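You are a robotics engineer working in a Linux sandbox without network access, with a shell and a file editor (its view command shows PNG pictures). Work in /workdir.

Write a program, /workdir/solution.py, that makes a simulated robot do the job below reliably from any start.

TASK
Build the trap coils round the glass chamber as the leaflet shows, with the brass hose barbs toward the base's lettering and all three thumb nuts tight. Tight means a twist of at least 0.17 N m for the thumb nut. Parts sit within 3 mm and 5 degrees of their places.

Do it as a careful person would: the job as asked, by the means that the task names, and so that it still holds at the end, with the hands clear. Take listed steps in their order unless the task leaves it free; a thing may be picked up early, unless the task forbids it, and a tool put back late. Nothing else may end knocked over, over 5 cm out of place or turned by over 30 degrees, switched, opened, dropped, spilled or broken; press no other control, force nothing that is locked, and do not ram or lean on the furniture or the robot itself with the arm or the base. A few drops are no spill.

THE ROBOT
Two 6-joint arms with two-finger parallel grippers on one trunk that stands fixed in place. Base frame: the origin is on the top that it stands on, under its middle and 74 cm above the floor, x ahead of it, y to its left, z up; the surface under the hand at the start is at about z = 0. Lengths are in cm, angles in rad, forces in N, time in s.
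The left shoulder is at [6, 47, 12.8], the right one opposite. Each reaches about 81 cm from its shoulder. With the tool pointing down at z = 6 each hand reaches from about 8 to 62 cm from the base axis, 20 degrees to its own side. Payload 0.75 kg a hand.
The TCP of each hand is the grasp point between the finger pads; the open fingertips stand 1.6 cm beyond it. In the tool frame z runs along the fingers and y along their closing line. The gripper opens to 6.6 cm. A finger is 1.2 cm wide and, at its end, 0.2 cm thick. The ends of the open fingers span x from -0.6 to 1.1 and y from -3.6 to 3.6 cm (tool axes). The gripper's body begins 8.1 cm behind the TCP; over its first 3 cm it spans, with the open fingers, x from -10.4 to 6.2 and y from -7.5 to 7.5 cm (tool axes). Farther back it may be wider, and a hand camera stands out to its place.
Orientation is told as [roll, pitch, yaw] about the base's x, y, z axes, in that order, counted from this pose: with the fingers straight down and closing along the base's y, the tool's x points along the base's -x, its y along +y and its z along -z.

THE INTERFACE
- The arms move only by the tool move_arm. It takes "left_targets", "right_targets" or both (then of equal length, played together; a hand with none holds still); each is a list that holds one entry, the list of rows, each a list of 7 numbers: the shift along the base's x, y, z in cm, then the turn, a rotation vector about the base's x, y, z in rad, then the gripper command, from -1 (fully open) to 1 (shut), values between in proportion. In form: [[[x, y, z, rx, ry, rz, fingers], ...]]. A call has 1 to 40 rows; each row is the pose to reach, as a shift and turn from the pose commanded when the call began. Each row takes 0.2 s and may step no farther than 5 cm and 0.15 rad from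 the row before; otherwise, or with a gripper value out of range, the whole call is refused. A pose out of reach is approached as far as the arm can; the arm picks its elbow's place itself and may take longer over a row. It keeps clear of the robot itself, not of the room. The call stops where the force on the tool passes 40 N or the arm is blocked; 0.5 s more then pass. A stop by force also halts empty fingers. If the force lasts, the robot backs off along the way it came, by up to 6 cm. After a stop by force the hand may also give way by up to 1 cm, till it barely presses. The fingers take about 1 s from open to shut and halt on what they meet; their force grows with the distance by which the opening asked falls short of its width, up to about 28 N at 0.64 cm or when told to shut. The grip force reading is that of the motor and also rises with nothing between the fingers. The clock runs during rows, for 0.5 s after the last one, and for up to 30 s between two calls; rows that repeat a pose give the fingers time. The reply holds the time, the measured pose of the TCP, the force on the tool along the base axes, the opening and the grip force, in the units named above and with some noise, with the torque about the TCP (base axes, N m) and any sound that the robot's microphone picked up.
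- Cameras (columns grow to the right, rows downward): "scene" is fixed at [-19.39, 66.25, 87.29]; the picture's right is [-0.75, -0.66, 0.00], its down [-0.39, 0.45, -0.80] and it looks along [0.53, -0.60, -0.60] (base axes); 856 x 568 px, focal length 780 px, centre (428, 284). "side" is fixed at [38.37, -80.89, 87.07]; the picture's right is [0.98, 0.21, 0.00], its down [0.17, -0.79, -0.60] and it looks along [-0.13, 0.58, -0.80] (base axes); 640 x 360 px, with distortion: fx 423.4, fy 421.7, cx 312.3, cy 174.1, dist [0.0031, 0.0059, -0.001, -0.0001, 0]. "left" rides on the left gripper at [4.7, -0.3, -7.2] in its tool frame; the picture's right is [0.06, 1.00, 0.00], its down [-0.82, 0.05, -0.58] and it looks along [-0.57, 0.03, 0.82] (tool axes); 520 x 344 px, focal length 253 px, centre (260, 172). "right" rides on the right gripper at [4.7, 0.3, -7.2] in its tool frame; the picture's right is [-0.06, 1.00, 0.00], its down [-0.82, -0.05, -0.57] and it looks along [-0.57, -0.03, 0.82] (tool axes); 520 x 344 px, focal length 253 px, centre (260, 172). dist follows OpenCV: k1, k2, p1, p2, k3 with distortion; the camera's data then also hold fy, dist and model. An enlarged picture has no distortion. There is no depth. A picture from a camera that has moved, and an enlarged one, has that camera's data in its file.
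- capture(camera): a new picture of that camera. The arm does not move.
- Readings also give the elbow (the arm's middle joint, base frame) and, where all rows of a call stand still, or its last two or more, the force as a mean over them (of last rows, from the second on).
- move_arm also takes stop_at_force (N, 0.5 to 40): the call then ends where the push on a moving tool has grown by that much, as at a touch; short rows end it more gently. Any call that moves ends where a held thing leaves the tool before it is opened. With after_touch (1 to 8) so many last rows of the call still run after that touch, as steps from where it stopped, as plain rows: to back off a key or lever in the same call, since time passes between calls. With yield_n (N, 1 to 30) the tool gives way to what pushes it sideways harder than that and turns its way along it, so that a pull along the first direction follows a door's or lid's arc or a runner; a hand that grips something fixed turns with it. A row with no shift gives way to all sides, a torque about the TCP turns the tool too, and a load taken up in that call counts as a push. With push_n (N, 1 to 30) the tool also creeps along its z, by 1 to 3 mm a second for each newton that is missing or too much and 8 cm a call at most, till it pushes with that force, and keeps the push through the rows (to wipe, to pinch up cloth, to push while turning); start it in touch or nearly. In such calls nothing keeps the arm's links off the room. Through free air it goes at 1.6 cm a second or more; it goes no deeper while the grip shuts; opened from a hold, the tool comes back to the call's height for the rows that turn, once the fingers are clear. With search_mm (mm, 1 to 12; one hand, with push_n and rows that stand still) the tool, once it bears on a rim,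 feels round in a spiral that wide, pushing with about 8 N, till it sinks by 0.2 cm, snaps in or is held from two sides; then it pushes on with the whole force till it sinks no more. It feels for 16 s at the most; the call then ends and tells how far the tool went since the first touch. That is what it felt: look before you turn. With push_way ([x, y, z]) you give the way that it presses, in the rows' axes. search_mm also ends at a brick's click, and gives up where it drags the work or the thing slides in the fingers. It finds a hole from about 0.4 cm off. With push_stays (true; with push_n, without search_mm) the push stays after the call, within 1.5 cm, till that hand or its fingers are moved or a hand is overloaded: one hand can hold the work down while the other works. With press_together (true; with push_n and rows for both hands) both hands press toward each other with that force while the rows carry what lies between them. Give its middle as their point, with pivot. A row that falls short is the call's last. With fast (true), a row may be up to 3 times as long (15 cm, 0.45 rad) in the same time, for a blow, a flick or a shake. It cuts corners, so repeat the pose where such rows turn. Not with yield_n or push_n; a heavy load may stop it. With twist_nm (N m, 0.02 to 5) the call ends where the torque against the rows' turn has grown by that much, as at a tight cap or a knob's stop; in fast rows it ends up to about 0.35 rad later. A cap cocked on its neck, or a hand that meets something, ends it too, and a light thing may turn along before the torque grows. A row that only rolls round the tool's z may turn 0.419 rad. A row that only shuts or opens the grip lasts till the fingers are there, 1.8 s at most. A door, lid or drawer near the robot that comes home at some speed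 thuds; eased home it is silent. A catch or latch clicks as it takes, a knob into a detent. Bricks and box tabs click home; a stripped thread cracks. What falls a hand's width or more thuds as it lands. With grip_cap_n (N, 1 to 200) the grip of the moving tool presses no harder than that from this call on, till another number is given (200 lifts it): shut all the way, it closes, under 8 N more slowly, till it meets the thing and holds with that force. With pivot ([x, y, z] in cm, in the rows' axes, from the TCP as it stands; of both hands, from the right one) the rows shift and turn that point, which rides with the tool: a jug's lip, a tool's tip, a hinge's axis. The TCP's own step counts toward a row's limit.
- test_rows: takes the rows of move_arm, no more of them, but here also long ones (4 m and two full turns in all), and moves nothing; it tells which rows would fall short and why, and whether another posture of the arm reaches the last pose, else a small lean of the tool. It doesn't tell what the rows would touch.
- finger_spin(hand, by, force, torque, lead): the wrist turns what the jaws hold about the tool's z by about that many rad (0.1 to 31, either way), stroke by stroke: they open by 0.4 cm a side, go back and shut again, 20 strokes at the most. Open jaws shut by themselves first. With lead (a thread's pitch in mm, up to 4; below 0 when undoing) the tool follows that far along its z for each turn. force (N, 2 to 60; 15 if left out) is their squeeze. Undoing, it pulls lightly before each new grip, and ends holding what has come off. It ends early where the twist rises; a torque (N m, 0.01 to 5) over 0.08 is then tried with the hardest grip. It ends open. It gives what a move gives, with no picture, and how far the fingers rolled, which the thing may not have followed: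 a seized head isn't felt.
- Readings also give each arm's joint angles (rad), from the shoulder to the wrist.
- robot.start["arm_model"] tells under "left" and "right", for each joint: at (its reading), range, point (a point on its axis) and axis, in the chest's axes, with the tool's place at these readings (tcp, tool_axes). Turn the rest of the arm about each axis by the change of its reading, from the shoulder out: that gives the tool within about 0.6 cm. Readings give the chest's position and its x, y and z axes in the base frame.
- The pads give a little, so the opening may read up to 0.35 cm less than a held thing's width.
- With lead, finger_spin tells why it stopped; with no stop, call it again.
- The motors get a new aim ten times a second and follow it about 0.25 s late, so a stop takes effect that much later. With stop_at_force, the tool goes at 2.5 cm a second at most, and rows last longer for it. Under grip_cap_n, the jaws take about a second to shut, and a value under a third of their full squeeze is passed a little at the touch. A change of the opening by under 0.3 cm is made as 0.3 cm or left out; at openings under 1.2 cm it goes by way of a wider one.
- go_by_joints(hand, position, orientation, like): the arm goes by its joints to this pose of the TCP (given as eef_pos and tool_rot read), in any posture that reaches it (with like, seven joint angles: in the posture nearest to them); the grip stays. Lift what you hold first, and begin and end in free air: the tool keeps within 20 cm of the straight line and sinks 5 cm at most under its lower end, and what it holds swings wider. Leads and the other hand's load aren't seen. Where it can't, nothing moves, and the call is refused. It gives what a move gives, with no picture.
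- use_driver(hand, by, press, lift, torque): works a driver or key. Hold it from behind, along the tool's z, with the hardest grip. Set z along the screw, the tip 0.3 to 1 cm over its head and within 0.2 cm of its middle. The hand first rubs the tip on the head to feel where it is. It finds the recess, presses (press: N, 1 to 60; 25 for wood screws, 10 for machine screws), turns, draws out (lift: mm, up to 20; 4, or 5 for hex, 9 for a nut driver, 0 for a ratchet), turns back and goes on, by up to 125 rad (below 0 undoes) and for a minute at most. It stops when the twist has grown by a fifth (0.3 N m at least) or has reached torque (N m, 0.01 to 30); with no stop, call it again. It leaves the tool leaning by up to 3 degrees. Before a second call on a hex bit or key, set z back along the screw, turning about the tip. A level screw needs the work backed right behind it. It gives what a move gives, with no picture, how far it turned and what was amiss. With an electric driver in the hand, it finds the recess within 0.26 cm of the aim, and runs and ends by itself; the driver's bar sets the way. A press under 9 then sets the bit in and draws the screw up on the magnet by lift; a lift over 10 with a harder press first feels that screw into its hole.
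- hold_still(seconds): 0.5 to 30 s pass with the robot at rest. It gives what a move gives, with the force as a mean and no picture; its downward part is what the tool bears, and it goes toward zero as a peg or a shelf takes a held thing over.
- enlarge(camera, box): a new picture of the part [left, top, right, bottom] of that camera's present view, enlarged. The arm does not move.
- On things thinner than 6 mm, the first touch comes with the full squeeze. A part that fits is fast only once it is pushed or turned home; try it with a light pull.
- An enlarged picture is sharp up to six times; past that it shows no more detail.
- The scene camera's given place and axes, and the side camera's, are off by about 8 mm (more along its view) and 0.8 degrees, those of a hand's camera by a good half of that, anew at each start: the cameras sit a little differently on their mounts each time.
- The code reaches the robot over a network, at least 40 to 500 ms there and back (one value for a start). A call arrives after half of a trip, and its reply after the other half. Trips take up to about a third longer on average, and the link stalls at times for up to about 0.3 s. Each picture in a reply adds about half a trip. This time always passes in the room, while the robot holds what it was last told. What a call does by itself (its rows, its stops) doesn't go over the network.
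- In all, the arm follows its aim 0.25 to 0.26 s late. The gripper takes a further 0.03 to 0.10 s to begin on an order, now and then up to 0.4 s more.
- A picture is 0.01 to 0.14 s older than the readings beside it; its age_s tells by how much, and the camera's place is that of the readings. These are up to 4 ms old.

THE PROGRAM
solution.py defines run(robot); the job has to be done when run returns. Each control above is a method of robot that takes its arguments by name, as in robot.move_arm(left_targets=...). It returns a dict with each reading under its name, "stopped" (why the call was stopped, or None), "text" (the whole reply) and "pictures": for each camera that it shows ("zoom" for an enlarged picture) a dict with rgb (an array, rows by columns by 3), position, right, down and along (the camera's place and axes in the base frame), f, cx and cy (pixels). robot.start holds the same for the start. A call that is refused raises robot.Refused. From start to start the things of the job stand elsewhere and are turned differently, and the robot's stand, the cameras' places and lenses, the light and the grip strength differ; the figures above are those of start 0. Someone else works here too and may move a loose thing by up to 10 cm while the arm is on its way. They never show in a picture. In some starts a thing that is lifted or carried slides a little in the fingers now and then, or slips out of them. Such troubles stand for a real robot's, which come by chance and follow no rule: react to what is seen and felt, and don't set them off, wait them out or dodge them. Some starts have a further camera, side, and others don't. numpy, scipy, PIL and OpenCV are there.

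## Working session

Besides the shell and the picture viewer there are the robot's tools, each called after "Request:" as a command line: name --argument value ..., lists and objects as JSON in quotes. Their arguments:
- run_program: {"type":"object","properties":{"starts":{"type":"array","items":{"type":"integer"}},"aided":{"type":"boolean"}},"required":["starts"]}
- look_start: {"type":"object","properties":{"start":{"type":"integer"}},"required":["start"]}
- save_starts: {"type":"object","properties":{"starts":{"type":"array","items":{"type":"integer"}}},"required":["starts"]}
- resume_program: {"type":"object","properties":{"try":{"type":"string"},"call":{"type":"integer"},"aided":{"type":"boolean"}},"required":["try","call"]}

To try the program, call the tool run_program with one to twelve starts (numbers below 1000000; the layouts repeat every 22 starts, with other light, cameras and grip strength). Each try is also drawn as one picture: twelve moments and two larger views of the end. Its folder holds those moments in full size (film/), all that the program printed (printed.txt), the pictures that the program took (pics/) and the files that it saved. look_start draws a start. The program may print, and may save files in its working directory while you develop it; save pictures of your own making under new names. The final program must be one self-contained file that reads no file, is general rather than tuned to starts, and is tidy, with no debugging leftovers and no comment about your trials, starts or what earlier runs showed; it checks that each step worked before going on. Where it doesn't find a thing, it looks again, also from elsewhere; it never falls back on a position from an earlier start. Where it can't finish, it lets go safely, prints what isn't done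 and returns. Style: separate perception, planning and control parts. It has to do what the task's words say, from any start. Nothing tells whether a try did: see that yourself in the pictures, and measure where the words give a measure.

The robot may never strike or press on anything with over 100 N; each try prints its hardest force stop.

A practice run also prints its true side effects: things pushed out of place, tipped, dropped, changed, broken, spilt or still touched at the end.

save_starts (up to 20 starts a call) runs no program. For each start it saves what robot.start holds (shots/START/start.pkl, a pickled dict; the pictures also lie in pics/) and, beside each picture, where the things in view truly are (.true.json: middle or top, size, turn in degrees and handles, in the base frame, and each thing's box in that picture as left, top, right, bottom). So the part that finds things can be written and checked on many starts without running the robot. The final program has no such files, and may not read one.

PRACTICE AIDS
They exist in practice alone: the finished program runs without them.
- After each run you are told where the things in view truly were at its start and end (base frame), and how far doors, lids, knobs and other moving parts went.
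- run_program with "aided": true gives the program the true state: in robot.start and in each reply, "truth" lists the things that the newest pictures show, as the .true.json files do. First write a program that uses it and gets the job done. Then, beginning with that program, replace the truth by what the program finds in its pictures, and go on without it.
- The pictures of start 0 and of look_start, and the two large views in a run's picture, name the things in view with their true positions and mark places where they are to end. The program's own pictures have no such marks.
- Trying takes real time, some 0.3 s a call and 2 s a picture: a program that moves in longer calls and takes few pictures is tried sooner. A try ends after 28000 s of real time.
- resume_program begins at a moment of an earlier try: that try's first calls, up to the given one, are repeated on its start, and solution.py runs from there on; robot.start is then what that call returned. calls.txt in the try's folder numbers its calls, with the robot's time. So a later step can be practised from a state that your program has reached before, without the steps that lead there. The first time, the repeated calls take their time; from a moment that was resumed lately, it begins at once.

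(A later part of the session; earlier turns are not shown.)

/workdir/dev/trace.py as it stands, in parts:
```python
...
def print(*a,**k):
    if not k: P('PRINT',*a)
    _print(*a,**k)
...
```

Request:
run_program --starts '[4400,4401,4402,4404,4406,4408,4410,4414,4415,4417,4420,4421]'

```text
start 4400: the program ran to its end; ended at 1498 s after 930 calls; force stops 0; side effects: none; picture: runs/036_start4400/film.png
truly, at the start (base frame, cm): cooling plate middle [16.7, -11.2, 0.5], turned 150.0 degrees; magnet coil middle [38.4, -2.9, 0.9], turned 172.0 degrees; cooling plate middle [16.4, -30.9, 0.5], turned -80.0 degrees; magnet coil middle [45.2, -34.7, 0.9], turned -90.0 degrees; glass trap chamber middle [30.7, -27.0, 3.5], turned -97.0 degrees; spacer middle [41.4, 5.7, 1.8], turned 166.0 degrees; spacer middle [49.5, 6.9, 1.8], turned -164.0 degrees; spacer middle [49.6, -16.7, 1.8], turned 144.0 degrees; thumb nut middle [49.7, -48.7, 0.7], turned 9.0 degrees; thumb nut middle [36.6, -38.2, 0.7], turned 102.0 degrees; thumb nut middle [55.6, -47.1, 0.7], turned 87.0 degrees; heater sleeve middle [35.8, 47.8, 2.9], turned -90.0 degrees; narrow shield tube middle [45.8, 50.3, 4.5], turned -90.0 degrees; wide shield lid middle [28.8, 57.3, 0.8], turned -90.0 degrees; vapour cell middle [27.3, 22.8, 2.5], turned -90.0 degrees; copper solenoid middle [36.8, 21.8, 3.8], turned -90.0 degrees
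truly, at the end (base frame, cm): cooling plate middle [34.9, -18.7, 9.7], turned -90.0 degrees; magnet coil middle [34.3, -19.6, 2.9], turned 150.0 degrees; cooling plate middle [34.9, -18.8, 1.5], turned -90.0 degrees; magnet coil middle [35.8, -18.8, 8.3], turned -90.0 degrees; glass trap chamber middle [34.8, -18.7, 4.5], turned -83.0 degrees; spacer middle [40.0, -18.7, 5.6], turned 153.0 degrees; spacer middle [32.2, -23.3, 5.6], turned -71.0 degrees; spacer middle [32.3, -14.2, 5.6], turned 23.0 degrees; thumb nut middle [32.2, -14.2, 10.8], turned -98.0 degrees; thumb nut middle [40.0, -18.7, 10.8], turned 125.0 degrees; thumb nut middle [32.2, -23.2, 10.8], turned 154.0 degrees; heater sleeve middle [35.8, 47.8, 2.9], turned -90.0 degrees; narrow shield tube middle [45.8, 50.3, 4.5], turned -90.0 degrees; swab tube middle [31.3, -66.0, 4.9], turned -90.0 degrees; lens brush middle [23.8, -66.0, 5.2], turned -90.0 degrees; wide shield lid middle [28.8, 57.3, 0.8], turned -90.0 degrees
lower cooling plate: the cooling plate is not where it was seen
spacer 3: the left hand's camera does not make out the base
thumb nut 1: twist 0.30 N m
thumb nut 2: twist 0.32 N m
thumb nut 3: twist 0.29 N m
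The stack is built and its three nuts are tight.

start 4401: the program ran to its end; ended at 1235 s after 698 calls; force stops 0; side effects: none; picture: runs/036_start4401/film.png
truly, at the start (base frame, cm): cooling plate middle [16.6, 1.2, 0.5], turned 29.0 degrees; magnet coil middle [33.4, 0.2, 0.9], turned 177.0 degrees; cooling plate middle [35.4, -44.2, 0.5], turned 1.0 degrees; magnet coil middle [43.4, -29.6, 0.9], turned 65.0 degrees; glass trap chamber middle [19.2, -46.4, 3.5], turned 54.0 degrees; spacer middle [30.0, -29.1, 1.8], turned 125.0 degrees; spacer middle [49.8, -14.6, 1.8], turned 139.0 degrees; spacer middle [42.0, -4.4, 1.8], turned -35.0 degrees; thumb nut middle [7.9, -25.6, 0.7], turned 117.0 degrees; thumb nut middle [50.8, -46.9, 0.7], turned -110.0 degrees; thumb nut middle [22.7, -24.8, 0.7], turned 133.0 degrees; narrow shield tube middle [45.8, 50.3, 4.5], turned -90.0 degrees; heater sleeve middle [35.8, 47.8, 2.9], turned -90.0 degrees; leaflet middle [62.2, 35.3, 13.3], turned -90.0 degrees; copper solenoid middle [36.8, 21.8, 3.8], turned -90.0 degrees; wide shield tube middle [46.3, 18.8, 5.9], turned -90.0 degrees
truly, at the end (base frame, cm): cooling plate middle [34.8, -18.8, 1.5], turned -90.0 degrees; magnet coil middle [34.3, -19.6, 2.9], turned 150.0 degrees; cooling plate middle [34.8, -18.7, 9.7], turned -90.0 degrees; magnet coil middle [34.3, -19.6, 8.3], turned 150.0 degrees; glass trap chamber middle [34.8, -18.7, 4.5], turned 53.0 degrees; spacer middle [40.0, -18.7, 5.6], turned -113.0 degrees; spacer middle [32.2, -23.2, 5.6], turned 21.0 degrees; spacer middle [32.2, -14.2, 5.6], turned -54.0 degrees; thumb nut middle [40.0, -18.7, 10.8], turned 68.0 degrees; thumb nut middle [32.2, -23.3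, 10.8], turned -70.0 degrees; thumb nut middle [32.2, -14.2, 10.8], turned -53.0 degrees; narrow shield tube middle [45.8, 50.3, 4.5], turned -90.0 degrees; heater sleeve middle [35.8, 47.8, 2.9], turned -90.0 degrees; leaflet middle [62.2, 35.3, 13.3], turned -90.0 degrees; swab tube middle [31.3, -66.0, 4.9], turned -90.0 degrees; lens brush middle [23.8, -66.0, 5.2], turned -90.0 degrees
thumb nut 1: twist 0.35 N m
thumb nut 2: twist 0.30 N m
thumb nut 3: twist 0.32 N m
The stack is built and its three nuts are tight.

start 4402: the program ran to its end; ended at 1549 s after 943 calls; force stops 0; side effects: none; picture: runs/036_start4402/film.png
truly, at the start (base frame, cm): cooling plate middle [25.0, -1.8, 0.5], turned -81.0 degrees; magnet coil middle [43.2, -0.8, 0.9], turned 84.0 degrees; cooling plate middle [13.4, -27.2, 0.5], turned 83.0 degrees; magnet coil middle [43.4, -44.5, 0.9], turned 130.0 degrees; glass trap chamber middle [31.3, -41.3, 3.5], turned -11.0 degrees; spacer middle [40.3, 8.3, 1.8], turned 62.0 degrees; spacer middle [50.0, -13.0, 1.8], turned 148.0 degrees; spacer middle [49.3, 10.6, 1.8], turned 107.0 degrees; thumb nut middle [33.9, -30.0, 0.7], turned 124.0 degrees; thumb nut middle [47.3, -24.7, 0.7], turned 133.0 degrees; thumb nut middle [24.5, -44.0, 0.7], turned -158.0 degrees; heater sleeve middle [35.8, 47.8, 2.9], turned -90.0 degrees; narrow shield tube middle [45.8, 50.3, 4.5], turned -90.0 degrees; wide shield lid middle [28.8, 57.2, 0.8], turned -90.0 degrees; vapour cell middle [27.3, 22.8, 2.5], turned -90.0 degrees; copper solenoid middle [36.8, 21.8, 3.8], turned -90.0 degrees
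truly, at the end (base frame, cm): cooling plate middle [34.8, -18.7, 1.5], turned -90.0 degrees; magnet coil middle [34.3, -17.9, 8.3], turned 30.0 degrees; cooling plate middle [34.8, -18.8, 9.7], turned -90.0 degrees; magnet coil middle [34.3, -19.6, 2.9], turned 150.0 degrees; glass trap chamber middle [34.8, -18.7, 4.5], turned 33.0 degrees; spacer middle [40.0, -18.7, 5.6], turned 47.0 degrees; spacer middle [32.2, -14.2, 5.6], turned 16.0 degrees; spacer middle [32.2, -23.3, 5.6], turned 122.0 degrees; thumb nut middle [32.2, -14.2, 10.8], turned -147.0 degrees; thumb nut middle [32.2, -23.3, 10.8], turned -54.0 degrees; thumb nut middle [40.0, -18.8, 10.8], turned 173.0 degrees; heater sleeve middle [35.8, 47.8, 2.9], turned -90.0 degrees; narrow shield tube middle [45.8, 50.3, 4.5], turned -90.0 degrees; swab tube middle [31.3, -66.0, 4.9], turned -90.0 degrees; wide shield lid middle [28.8, 57.2, 0.8], turned -90.0 degrees; lens brush middle [23.8, -66.0, 5.2], turned -90.0 degrees
upper coil: stopped in row 7 (right hand): the held thing left the tool; the commanded pose is now the measured one
thumb nut 1: twist 0.32 N m
thumb nut 2: twist 0.30 N m
thumb nut 3: twist 0.33 N m
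The stack is built and its three nuts are tight.

start 4404: the program ran to its end; ended at 1246 s after 749 calls; force stops 0; side effects: none; picture: runs/036_start4404/film.png
truly, at the start (base frame, cm): cooling plate middle [29.3, -2.3, 0.5], turned -90.0 degrees; magnet coil middle [43.7, -3.6, 0.9], turned -22.0 degrees; cooling plate middle [23.2, -32.5, 0.5], turned -110.0 degrees; magnet coil middle [43.9, -39.2, 0.9], turned 4.0 degrees; glass trap chamber middle [30.2, -47.2, 3.5], turned 172.0 degrees; spacer middle [13.7, -4.8, 1.8], turned 151.0 degrees; spacer middle [29.6, 8.1, 1.8], turned -135.0 degrees; spacer middle [20.5, 3.0, 1.8], turned 123.0 degrees; thumb nut middle [20.3, -18.0, 0.7], turned 13.0 degrees; thumb nut middle [19.8, -48.0, 0.7], turned -65.0 degrees; thumb nut middle [37.0, -30.0, 0.7], turned -164.0 degrees; narrow shield tube middle [45.8, 50.3, 4.5], turned -90.0 degrees; heater sleeve middle [35.8, 47.8, 2.9], turned -90.0 degrees; wide shield lid middle [28.8, 57.2, 0.8], turned -90.0 degrees; leaflet middle [62.2, 35.3, 13.3], turned -90.0 degrees; swab tube middle [31.3, -66.0, 4.9], turned -90.0 degrees
truly, at the end (base frame, cm): cooling plate middle [34.8, -18.8, 9.7], turned -90.0 degrees; magnet coil middle [34.3, -18.0, 2.9], turned 30.0 degrees; cooling plate middle [34.8, -18.7, 1.5], turned -90.0 degrees; magnet coil middle [34.3, -17.9, 8.3], turned 30.0 degrees; glass trap chamber middle [34.8, -18.7, 4.5], turned 141.0 degrees; spacer middle [32.2, -14.2, 5.6], turned 156.0 degrees; spacer middle [32.2, -23.2, 5.6], turned -153.0 degrees; spacer middle [40.0, -18.7, 5.6], turned 95.0 degrees; thumb nut middle [40.0, -18.8, 10.8], turned -69.0 degrees; thumb nut middle [32.2, -23.3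, 10.8], turned -42.0 degrees; thumb nut middle [32.2, -14.2, 10.8], turned -129.0 degrees; narrow shield tube middle [45.8, 50.3, 4.5], turned -90.0 degrees; heater sleeve middle [35.8, 47.8, 2.9], turned -90.0 degrees; wide shield lid middle [28.8, 57.2, 0.8], turned -90.0 degrees; leaflet middle [62.2, 35.3, 13.3], turned -90.0 degrees; swab tube middle [31.3, -66.0, 4.9], turned -90.0 degrees
thumb nut 1: twist 0.34 N m
thumb nut 2: twist 0.32 N m
thumb nut 3: twist 0.35 N m
The stack is built and its three nuts are tight.

start 4406: the program ran to its end; ended at 1284 s after 764 calls; force stops 0; side effects: none; picture: runs/036_start4406/film.png
truly, at the start (base frame, cm): cooling plate middle [16.5, -3.5, 0.5], turned -102.0 degrees; magnet coil middle [40.8, 0.3, 0.9], turned -8.0 degrees; cooling plate middle [15.1, -23.8, 0.5], turned -115.0 degrees; magnet coil middle [43.6, -32.9, 0.9], turned 98.0 degrees; glass trap chamber middle [27.3, -32.8, 3.5], turned 66.0 degrees; spacer middle [36.6, 9.5, 1.8], turned -67.0 degrees; spacer middle [45.9, 9.9, 1.8], turned -130.0 degrees; spacer middle [47.6, -13.4, 1.8], turned -24.0 degrees; thumb nut middle [29.0, -44.0, 0.7], turned -136.0 degrees; thumb nut middle [19.5, -48.0, 0.7], turned -34.0 degrees; thumb nut middle [56.5, -49.8, 0.7], turned 24.0 degrees; heater sleeve middle [35.8, 47.8, 2.9], turned -90.0 degrees; narrow shield tube middle [45.8, 50.3, 4.5], turned -90.0 degrees; wide shield lid middle [28.8, 57.3, 0.8], turned -90.0 degrees; vapour cell middle [27.3, 22.8, 2.5], turned -90.0 degrees; copper solenoid middle [36.8, 21.8, 3.8], turned -90.0 degrees
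truly, at the end (base frame, cm): cooling plate middle [34.9, -18.7, 1.5], turned -90.0 degrees; magnet coil middle [34.3, -17.9, 2.9], turned 30.0 degrees; cooling plate middle [34.9, -18.8, 9.7], turned -90.0 degrees; magnet coil middle [35.8, -18.8, 8.3], turned -90.0 degrees; glass trap chamber middle [34.8, -18.7, 4.5], turned 95.0 degrees; spacer middle [40.1, -18.7, 5.6], turned -64.0 degrees; spacer middle [32.3, -23.3, 5.6], turned -168.0 degrees; spacer middle [32.3, -14.2, 5.6], turned -158.0 degrees; thumb nut middle [40.0, -18.7, 10.8], turned -95.0 degrees; thumb nut middle [32.2, -14.2, 10.8], turned -4.0 degrees; thumb nut middle [32.2, -23.2, 10.8], turned 64.0 degrees; heater sleeve middle [35.8, 47.8, 2.9], turned -90.0 degrees; narrow shield tube middle [45.8, 50.3, 4.5], turned -90.0 degrees; wide shield lid middle [28.8, 57.3, 0.8], turned -90.0 degrees; swab tube middle [31.3, -66.0, 4.9], turned -90.0 degrees; lens brush middle [23.8, -66.0, 5.2], turned -90.0 degrees
thumb nut 1: twist 0.26 N m
thumb nut 2: twist 0.29 N m
thumb nut 3: twist 0.27 N m
The stack is built and its three nuts are tight.

start 4408: the program ran to its end; ended at 1544 s after 828 calls; force stops 0; side effects: none; picture: runs/036_start4408/film.png
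truly, at the start (base frame, cm): cooling plate middle [19.1, -8.1, 0.5], turned -67.0 degrees; magnet coil middle [42.0, -1.7, 0.9], turned 135.0 degrees; cooling plate middle [23.3, -32.7, 0.5], turned 7.0 degrees; magnet coil middle [45.4, -33.3, 0.9], turned -86.0 degrees; glass trap chamber middle [61.3, -46.2, 3.5], turned 136.0 degrees; spacer middle [24.8, 7.1, 1.8], turned 73.0 degrees; spacer middle [28.4, 7.4, 1.8], turned 14.0 degrees; spacer middle [48.6, 11.8, 1.8], turned -157.0 degrees; thumb nut middle [34.3, -48.4, 0.7], turned 30.0 degrees; thumb nut middle [45.6, -44.1, 0.7], turned -65.0 degrees; thumb nut middle [45.4, -13.3, 0.7], turned -105.0 degrees; heater sleeve middle [35.8, 47.8, 2.9], turned -90.0 degrees; narrow shield tube middle [45.8, 50.3, 4.5], turned -90.0 degrees; wide shield lid middle [28.8, 57.3, 0.8], turned -90.0 degrees; swab tube middle [31.3, -66.0, 4.9], turned -90.0 degrees; dropper bottle middle [38.3, -66.0, 4.5], turned -90.0 degrees
truly, at the end (base frame, cm): cooling plate middle [34.9, -18.7, 1.5], turned -90.0 degrees; magnet coil middle [34.3, -19.6, 2.9], turned 150.0 degrees; cooling plate middle [34.8, -18.7, 9.7], turned -90.0 degrees; magnet coil middle [35.8, -18.8, 8.3], turned -90.0 degrees; glass trap chamber middle [34.8, -18.7, 4.5], turned -77.0 degrees; spacer middle [40.0, -18.7, 5.6], turned 66.0 degrees; spacer middle [32.2, -14.3, 5.6], turned -1.0 degrees; spacer middle [32.2, -23.2, 5.6], turned -157.0 degrees; thumb nut middle [32.2, -14.2, 10.8], turned -4.0 degrees; thumb nut middle [40.0, -18.7, 10.8], turned -66.0 degrees; thumb nut middle [32.2, -23.2, 10.8], turned -169.0 degrees; heater sleeve middle [35.8, 47.8, 2.9], turned -90.0 degrees; narrow shield tube middle [45.8, 50.3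, 4.5], turned -90.0 degrees; swab tube middle [31.3, -66.0, 4.9], turned -90.0 degrees; wide shield lid middle [28.8, 57.3, 0.8], turned -90.0 degrees; lens brush middle [23.8, -66.0, 5.2], turned -90.0 degrees
thumb nut 1: twist 0.29 N m
thumb nut 2: twist 0.33 N m
thumb nut 3: twist 0.30 N m
The stack is built and its three nuts are tight.

start 4410: the program ran to its end; ended at 1602 s after 774 calls; force stops 0; side effects: none; picture: runs/036_start4410/film.png
truly, at the start (base frame, cm): cooling plate middle [22.9, 2.0, 0.5], turned -104.0 degrees; magnet coil middle [40.0, -4.3, 0.9], turned 79.0 degrees; cooling plate middle [17.5, -23.1, 0.5], turned -107.0 degrees; magnet coil middle [40.3, -31.0, 0.9], turned 9.0 degrees; glass trap chamber middle [46.5, -20.3, 3.5], turned -100.0 degrees; spacer middle [57.6, 7.4, 1.8], turned -53.0 degrees; spacer middle [44.1, 9.2, 1.8], turned -106.0 degrees; spacer middle [35.6, 6.3, 1.8], turned 106.0 degrees; thumb nut middle [40.8, -48.7, 0.7], turned -107.0 degrees; thumb nut middle [35.5, -45.1, 0.7], turned 23.0 degrees; thumb nut middle [47.2, -41.9, 0.7], turned -129.0 degrees; heater sleeve middle [35.8, 47.8, 2.9], turned -90.0 degrees; narrow shield tube middle [45.8, 50.3, 4.5], turned -90.0 degrees; wide shield lid middle [28.8, 57.2, 0.8], turned -90.0 degrees; swab tube middle [31.3, -66.0, 4.9], turned -90.0 degrees; vapour cell middle [27.3, 22.8, 2.5], turned -90.0 degrees
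truly, at the end (base frame, cm): cooling plate middle [34.8, -18.8, 9.7], turned -90.0 degrees; magnet coil middle [34.4, -19.6, 8.3], turned 150.0 degrees; cooling plate middle [34.8, -18.7, 1.5], turned -90.0 degrees; magnet coil middle [34.4, -17.9, 2.9], turned 30.0 degrees; glass trap chamber middle [34.8, -18.8, 4.5], turned 81.0 degrees; spacer middle [32.2, -23.2, 5.6], turned -172.0 degrees; spacer middle [32.2, -14.2, 5.6], turned -103.0 degrees; spacer middle [40.0, -18.8, 5.6], turned 91.0 degrees; thumb nut middle [32.2, -23.3, 10.8], turned -129.0 degrees; thumb nut middle [40.0, -18.7, 10.8], turned 62.0 degrees; thumb nut middle [32.2, -14.2, 10.8], turned 56.0 degrees; narrow shield tube middle [45.8, 50.3, 4.5], turned -90.0 degrees; swab tube middle [31.3, -66.0, 4.9], turned -90.0 degrees; lens brush middle [23.8, -66.0, 5.2], turned -90.0 degrees; dropper bottle middle [38.3, -66.0, 4.5], turned -90.0 degrees; dust blower middle [15.3, -66.0, 5.8], turned -90.0 degrees
thumb nut 1: twist 0.32 N m
thumb nut 2: twist 0.33 N m
thumb nut 3: twist 0.35 N m
The stack is built and its three nuts are tight.

start 4414: the program ran to its end; ended at 1453 s after 898 calls; force stops 0; side effects: none; picture: runs/036_start4414/film.png
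truly, at the start (base frame, cm): cooling plate middle [19.9, -2.1, 0.5], turned 15.0 degrees; magnet coil middle [42.2, -1.6, 0.9], turned 93.0 degrees; cooling plate middle [20.7, -29.6, 0.5], turned -131.0 degrees; magnet coil middle [43.6, -47.2, 0.9], turned -149.0 degrees; glass trap chamber middle [54.4, -46.7, 3.5], turned 46.0 degrees; spacer middle [18.9, -13.8, 1.8], turned -58.0 degrees; spacer middle [34.1, 8.6, 1.8], turned -124.0 degrees; spacer middle [26.9, 13.6, 1.8], turned 93.0 degrees; thumb nut middle [39.0, -35.4, 0.7], turned -148.0 degrees; thumb nut middle [22.9, -49.7, 0.7], turned 123.0 degrees; thumb nut middle [19.8, -44.7, 0.7], turned -76.0 degrees; narrow shield tube middle [45.8, 50.3, 4.5], turned -90.0 degrees; heater sleeve middle [35.8, 47.8, 2.9], turned -90.0 degrees; wide shield lid middle [28.8, 57.3, 0.8], turned -90.0 degrees; leaflet middle [62.2, 35.3, 13.3], turned -90.0 degrees; copper solenoid middle [36.8, 21.8, 3.8], turned -90.0 degrees
truly, at the end (base frame, cm): cooling plate middle [34.9, -18.7, 1.5], turned -90.0 degrees; magnet coil middle [34.3, -17.9, 8.3], turned 30.0 degrees; cooling plate middle [34.8, -18.8, 9.7], turned -90.0 degrees; magnet coil middle [35.8, -18.7, 2.9], turned -90.0 degrees; glass trap chamber middle [34.8, -18.8, 4.5], turned 110.0 degrees; spacer middle [40.1, -18.7, 5.6], turned -72.0 degrees; spacer middle [32.2, -14.3, 5.6], turned -140.0 degrees; spacer middle [32.2, -23.3, 5.6], turned 67.0 degrees; thumb nut middle [40.0, -18.7, 10.8], turned -152.0 degrees; thumb nut middle [32.2, -14.2, 10.8], turned 116.0 degrees; thumb nut middle [32.2, -23.2, 10.8], turned -90.0 degrees; narrow shield tube middle [45.8, 50.3, 4.5], turned -90.0 degrees; heater sleeve middle [35.8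, 47.8, 2.9], turned -90.0 degrees; leaflet middle [62.2, 35.3, 13.3], turned -90.0 degrees; wide shield lid middle [28.8, 57.3, 0.8], turned -90.0 degrees; swab tube middle [31.3, -66.0, 4.9], turned -90.0 degrees
lower cooling plate: stopped in row 7 (right hand): the held thing left the tool; the commanded pose is now the measured one
thumb nut 3: stopped in row 9 (right hand): the held thing left the tool; the commanded pose is now the measured one
thumb nut 1: twist 0.31 N m
thumb nut 2: twist 0.34 N m
thumb nut 3: twist 0.30 N m
The stack is built and its three nuts are tight.

start 4415: the program ran to its end; ended at 1551 s after 721 calls; force stops 0; side effects: none; picture: runs/036_start4415/film.png
truly, at the start (base frame, cm): cooling plate middle [17.0, -4.5, 0.5], turned -58.0 degrees; magnet coil middle [36.5, 2.9, 0.9], turned -107.0 degrees; cooling plate middle [9.3, -22.8, 0.5], turned -32.0 degrees; magnet coil middle [37.1, -38.7, 0.9], turned 169.0 degrees; glass trap chamber middle [45.4, -27.8, 3.5], turned 0.0 degrees; spacer middle [41.6, -11.0, 1.8], turned -1.0 degrees; spacer middle [19.4, 11.3, 1.8], turned -142.0 degrees; spacer middle [53.3, 1.3, 1.8], turned -144.0 degrees; thumb nut middle [50.2, -52.1, 0.7], turned -76.0 degrees; thumb nut middle [26.4, -42.1, 0.7], turned 55.0 degrees; thumb nut middle [35.2, -48.1, 0.7], turned 27.0 degrees; narrow shield tube middle [45.8, 50.3, 4.5], turned -90.0 degrees; heater sleeve middle [35.8, 47.8, 2.9], turned -90.0 degrees; leaflet middle [62.2, 35.3, 13.3], turned -90.0 degrees; copper solenoid middle [36.8, 21.8, 3.8], turned -90.0 degrees; leaflet middle [60.5, -26.0, 13.3], turned -93.0 degrees
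truly, at the end (base frame, cm): cooling plate middle [34.8, -18.7, 9.7], turned -90.0 degrees; magnet coil middle [35.8, -18.8, 2.9], turned -90.0 degrees; cooling plate middle [34.9, -18.8, 1.5], turned -90.0 degrees; magnet coil middle [35.7, -18.8, 8.3], turned -90.0 degrees; glass trap chamber middle [34.8, -18.7, 4.5], turned -179.0 degrees; spacer middle [40.0, -18.8, 5.6], turned -2.0 degrees; spacer middle [32.2, -14.2, 5.6], turned -172.0 degrees; spacer middle [32.2, -23.2, 5.6], turned -126.0 degrees; thumb nut middle [32.2, -23.3, 10.8], turned 119.0 degrees; thumb nut middle [40.0, -18.7, 10.8], turned 27.0 degrees; thumb nut middle [32.2, -14.2, 10.8], turned -22.0 degrees; narrow shield tube middle [45.8, 50.3, 4.5], turned -90.0 degrees; heater sleeve middle [35.8, 47.8, 2.9], turned -90.0 degrees; leaflet middle [62.2, 35.3, 13.3], turned -90.0 degrees; swab tube middle [31.3, -66.0, 4.9], turned -90.0 degrees; lens brush middle [23.8, -66.0, 5.2], turned -90.0 degrees
thumb nut 1: twist 0.28 N m
thumb nut 2: twist 0.28 N m
thumb nut 3: twist 0.28 N m
The stack is built and its three nuts are tight.

start 4417: the program ran to its end; ended at 1335 s after 807 calls; force stops 0; side effects: none; picture: runs/036_start4417/film.png
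truly, at the start (base frame, cm): cooling plate middle [33.2, -4.4, 0.5], turned 5.0 degrees; magnet coil middle [15.2, -18.8, 0.9], turned 157.0 degrees; cooling plate middle [29.5, -34.6, 0.5], turned 107.0 degrees; magnet coil middle [44.7, -39.1, 0.9], turned -98.0 degrees; glass trap chamber middle [43.1, -17.1, 3.5], turned -178.0 degrees; spacer middle [19.7, -5.5, 1.8], turned 48.0 degrees; spacer middle [11.9, -4.1, 1.8], turned 162.0 degrees; spacer middle [19.6, -1.7, 1.8], turned -48.0 degrees; thumb nut middle [16.9, -37.0, 0.7], turned -118.0 degrees; thumb nut middle [37.5, -48.6, 0.7], turned 77.0 degrees; thumb nut middle [25.7, -24.1, 0.7], turned 19.0 degrees; narrow shield tube middle [45.8, 50.3, 4.5], turned -90.0 degrees; heater sleeve middle [35.8, 47.8, 2.9], turned -90.0 degrees; wide shield lid middle [28.8, 57.2, 0.8], turned -90.0 degrees; leaflet middle [62.2, 35.3, 13.3], turned -90.0 degrees; copper solenoid middle [36.8, 21.8, 3.8], turned -90.0 degrees
truly, at the end (base frame, cm): cooling plate middle [34.9, -18.7, 1.5], turned -90.0 degrees; magnet coil middle [34.3, -19.6, 2.9], turned 150.0 degrees; cooling plate middle [34.9, -18.7, 9.7], turned -90.0 degrees; magnet coil middle [35.8, -18.8, 8.3], turned -90.0 degrees; glass trap chamber middle [34.8, -18.7, 4.5], turned 66.0 degrees; spacer middle [32.2, -14.2, 5.6], turned 21.0 degrees; spacer middle [32.2, -23.2, 5.6], turned 160.0 degrees; spacer middle [40.0, -18.7, 5.6], turned -70.0 degrees; thumb nut middle [32.2, -23.3, 10.8], turned 180.0 degrees; thumb nut middle [40.0, -18.8, 10.8], turned 27.0 degrees; thumb nut middle [32.2, -14.2, 10.8], turned -119.0 degrees; narrow shield tube middle [45.8, 50.3, 4.5], turned -90.0 degrees; heater sleeve middle [35.8, 47.8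, 2.9], turned -90.0 degrees; wide shield lid middle [28.8, 57.2, 0.8], turned -90.0 degrees; swab tube middle [31.3, -66.0, 4.9], turned -90.0 degrees; leaflet middle [62.2, 35.3, 13.3], turned -90.0 degrees
thumb nut 1: stopped in row 7 (right hand): the held thing left the tool; the commanded pose is now the measured one
thumb nut 1: twist 0.23 N m
thumb nut 2: twist 0.26 N m
thumb nut 3: twist 0.27 N m
The stack is built and its three nuts are tight.

start 4420: the program ran to its end; ended at 1472 s after 931 calls; force stops 0; side effects: none; picture: runs/036_start4420/film.png
truly, at the start (base frame, cm): cooling plate middle [18.4, 7.8, 0.5], turned -2.0 degrees; magnet coil middle [44.1, -3.5, 0.9], turned 89.0 degrees; cooling plate middle [24.0, -37.2, 0.5], turned -116.0 degrees; magnet coil middle [43.3, -35.6, 0.9], turned -80.0 degrees; glass trap chamber middle [38.0, -45.0, 3.5], turned -45.0 degrees; spacer middle [13.4, -21.7, 1.8], turned -75.0 degrees; spacer middle [30.1, -7.1, 1.8], turned 89.0 degrees; spacer middle [49.5, 9.8, 1.8], turned 176.0 degrees; thumb nut middle [20.7, -15.1, 0.7], turned 121.0 degrees; thumb nut middle [43.6, -46.5, 0.7], turned -25.0 degrees; thumb nut middle [45.9, -22.0, 0.7], turned 91.0 degrees; heater sleeve middle [35.8, 47.8, 2.9], turned -90.0 degrees; narrow shield tube middle [45.8, 50.3, 4.5], turned -90.0 degrees; wide shield lid middle [28.8, 57.3, 0.8], turned -90.0 degrees; vapour cell middle [27.3, 22.8, 2.5], turned -90.0 degrees; copper solenoid middle [36.8, 21.8, 3.8], turned -90.0 degrees
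truly, at the end (base frame, cm): cooling plate middle [34.8, -18.7, 1.5], turned -90.0 degrees; magnet coil middle [34.3, -17.9, 8.3], turned 30.0 degrees; cooling plate middle [34.8, -18.7, 9.7], turned -90.0 degrees; magnet coil middle [35.7, -18.7, 2.9], turned -90.0 degrees; glass trap chamber middle [34.8, -18.7, 4.5], turned 15.0 degrees; spacer middle [32.2, -14.2, 5.6], turned -108.0 degrees; spacer middle [40.0, -18.8, 5.6], turned 73.0 degrees; spacer middle [32.2, -23.2, 5.6], turned -168.0 degrees; thumb nut middle [40.0, -18.7, 10.8], turned 76.0 degrees; thumb nut middle [32.2, -14.2, 10.8], turned 169.0 degrees; thumb nut middle [32.2, -23.2, 10.8], turned -153.0 degrees; narrow shield tube middle [45.8, 50.3, 4.5], turned -90.0 degrees; swab tube middle [31.3, -66.0, 4.9], turned -90.0 degrees; lens brush middle [23.8, -66.0, 5.2], turned -90.0 degrees; dropper bottle middle [38.3, -66.0, 4.5], turned -90.0 degrees; dust blower middle [15.3, -66.0, 5.8], turned -90.0 degrees
thumb nut 1: the thumb nut is not where it was seen
thumb nut 1: twist 0.31 N m
thumb nut 2: twist 0.32 N m
thumb nut 3: twist 0.27 N m
The stack is built and its three nuts are tight.

start 4421: the program ran to its end; ended at 1709 s after 950 calls; force stops 0; side effects: none; picture: runs/036_start4421/film.png
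truly, at the start (base frame, cm): cooling plate middle [21.0, -4.2, 0.5], turned 130.0 degrees; magnet coil middle [39.8, -0.4, 0.9], turned -8.0 degrees; cooling plate middle [17.9, -29.7, 0.5], turned -138.0 degrees; magnet coil middle [40.5, -35.2, 0.9], turned 124.0 degrees; glass trap chamber middle [40.6, -49.2, 3.5], turned 97.0 degrees; spacer middle [48.4, 12.3, 1.8], turned -1.0 degrees; spacer middle [26.4, 18.3, 1.8], turned 179.0 degrees; spacer middle [21.2, 9.2, 1.8], turned 66.0 degrees; thumb nut middle [28.0, -45.6, 0.7], turned -129.0 degrees; thumb nut middle [49.8, -52.1, 0.7], turned 36.0 degrees; thumb nut middle [20.8, -47.6, 0.7], turned 96.0 degrees; heater sleeve middle [35.8, 47.8, 2.9], turned -90.0 degrees; narrow shield tube middle [45.8, 50.3, 4.5], turned -90.0 degrees; wide shield lid middle [28.8, 57.3, 0.8], turned -90.0 degrees; vapour cell middle [27.3, 22.8, 2.5], turned -90.0 degrees; copper solenoid middle [36.8, 21.8, 3.8], turned -90.0 degrees
truly, at the end (base frame, cm): cooling plate middle [34.8, -18.7, 1.5], turned -90.0 degrees; magnet coil middle [34.3, -17.9, 8.3], turned 30.0 degrees; cooling plate middle [34.9, -18.8, 9.7], turned -90.0 degrees; magnet coil middle [34.3, -19.5, 2.9], turned 150.0 degrees; glass trap chamber middle [34.8, -18.7, 4.5], turned 68.0 degrees; spacer middle [32.3, -23.2, 5.6], turned -6.0 degrees; spacer middle [32.2, -14.3, 5.6], turned 172.0 degrees; spacer middle [40.1, -18.7, 5.6], turned 34.0 degrees; thumb nut middle [40.0, -18.7, 10.8], turned -72.0 degrees; thumb nut middle [32.2, -23.2, 10.8], turned -29.0 degrees; thumb nut middle [32.2, -14.2, 10.8], turned 68.0 degrees; heater sleeve middle [35.8, 47.8, 2.9], turned -90.0 degrees; narrow shield tube middle [45.8, 50.3,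 4.5], turned -90.0 degrees; wide shield lid middle [28.8, 57.3, 0.8], turned -90.0 degrees; swab tube middle [31.3, -66.0, 4.9], turned -90.0 degrees; lens brush middle [23.8, -66.0, 5.2], turned -90.0 degrees
thumb nut 1: twist 0.22 N m
thumb nut 2: twist 0.24 N m
thumb nut 3: twist 0.25 N m
The stack is built and its three nuts are tight.
```

View /workdir/runs/036_start4400/film.png

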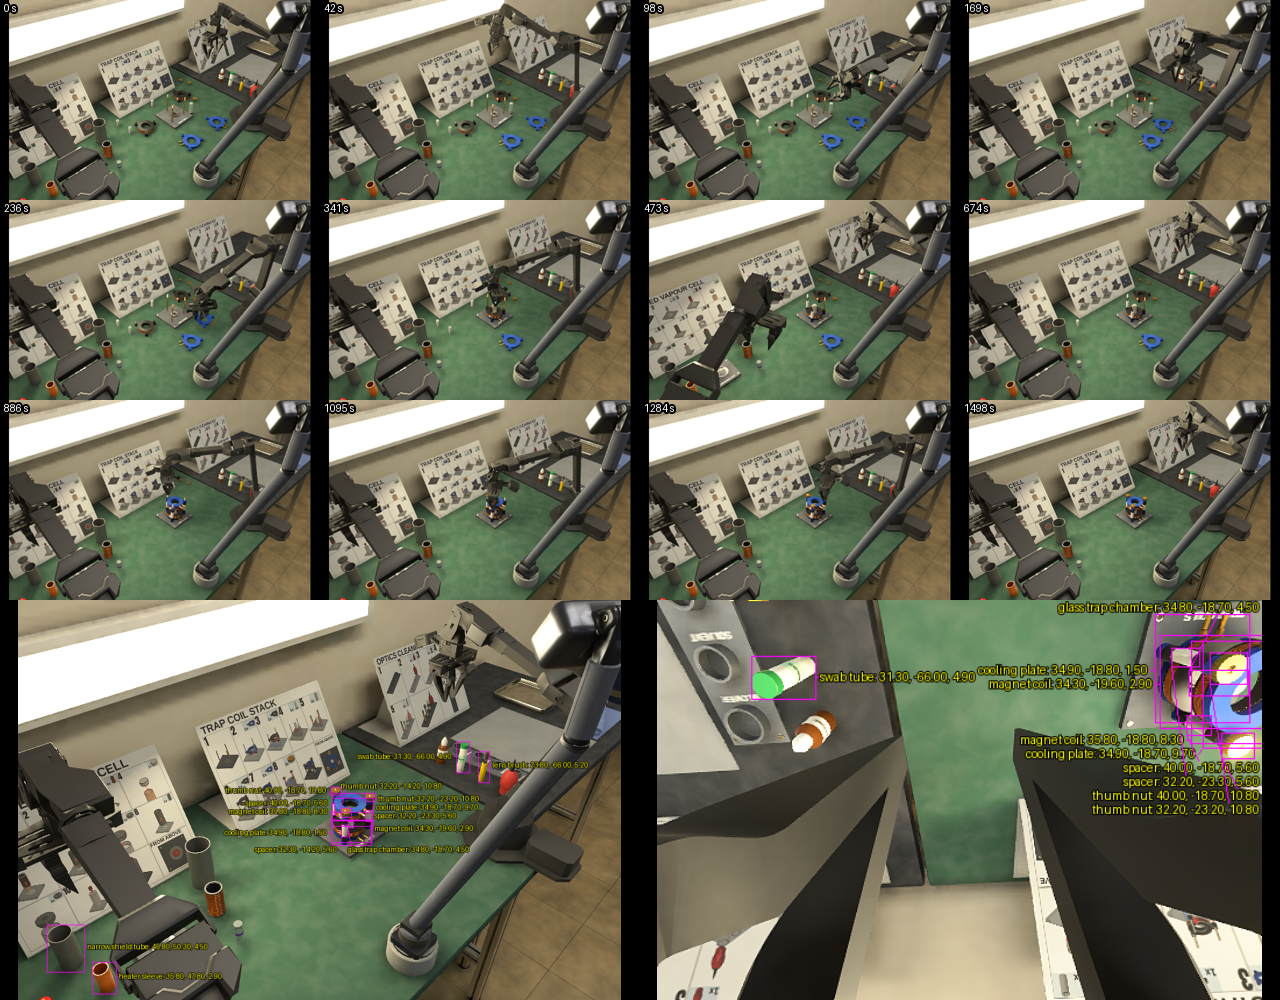

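```bash
cd /workdir && md5sum solution.py runs/036_start4400/solution.py && python3 - <<'EOF'
import glob,cv2,numpy as np,os
fs=sorted(glob.glob('/workdir/runs/036_start4400/pics/*left.png'),key=lambda f:int(os.path.basename(f).split('_')[0])); print(len(fs))
ims=[]
for d in sorted(glob.glob('/workdir/runs/036_*')):
    f=sorted(glob.glob(d+'/film/*.png'))[-1]; im=cv2.imread(f); im=cv2.resize(im,(320,200),interpolation=cv2.INTER_AREA) 
    cv2.putText(im,d.split('start')[1],(4,14),0,.5,(0,0,255),1); ims.append(im)
cv2.imwrite('/tmp/ends.png',np.vstack([np.hstack(ims[i:i+4]) for i in(0,4,8)]))
EOF
```

```text
62c272800cf45ab2dfa5e19932eb4788  solution.py
62c272800cf45ab2dfa5e19932eb4788  runs/036_start4400/solution.py
35
```

View /tmp/ends.png

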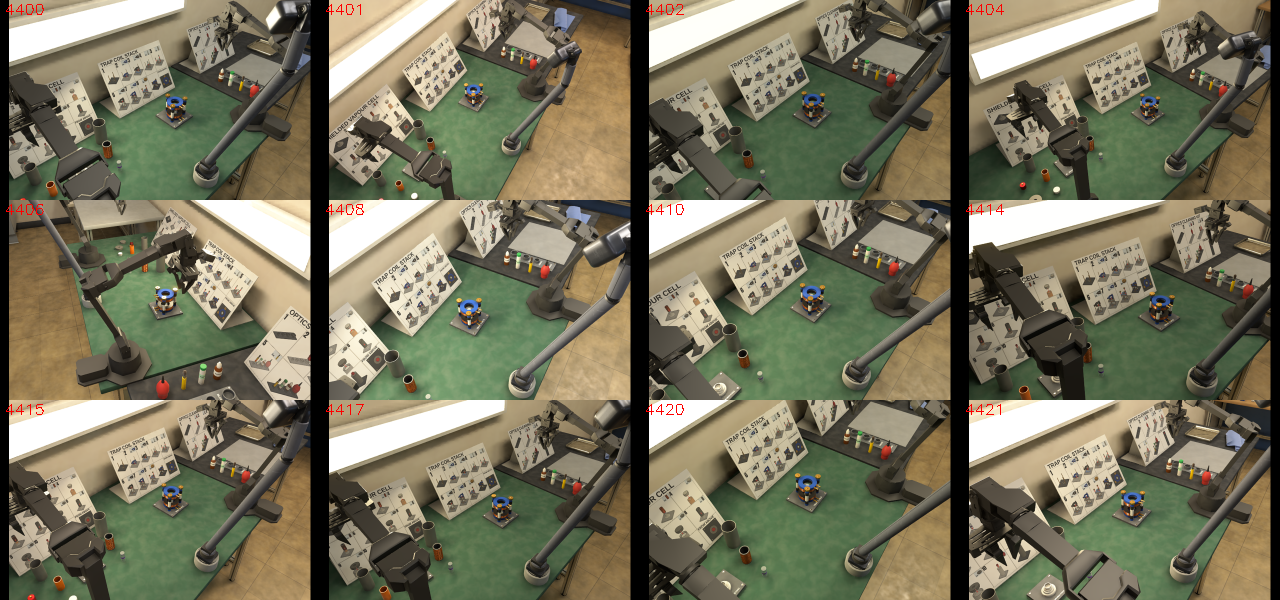

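```bash
cd /workdir && md5sum solution.py snap/final_036.py && wc -l solution.py && python3 -c "import ast;ast.parse(open('solution.py').read());print('parses')" && grep -nE "open\(|pickle|np\.load|imread|imwrite|truth|\.true" solution.py | head; grep -n "^def run" solution.py
```

```text
62c272800cf45ab2dfa5e19932eb4788  solution.py
62c272800cf45ab2dfa5e19932eb4788  snap/final_036.py
2227 solution.py
parses
2214:def run(robot):
```

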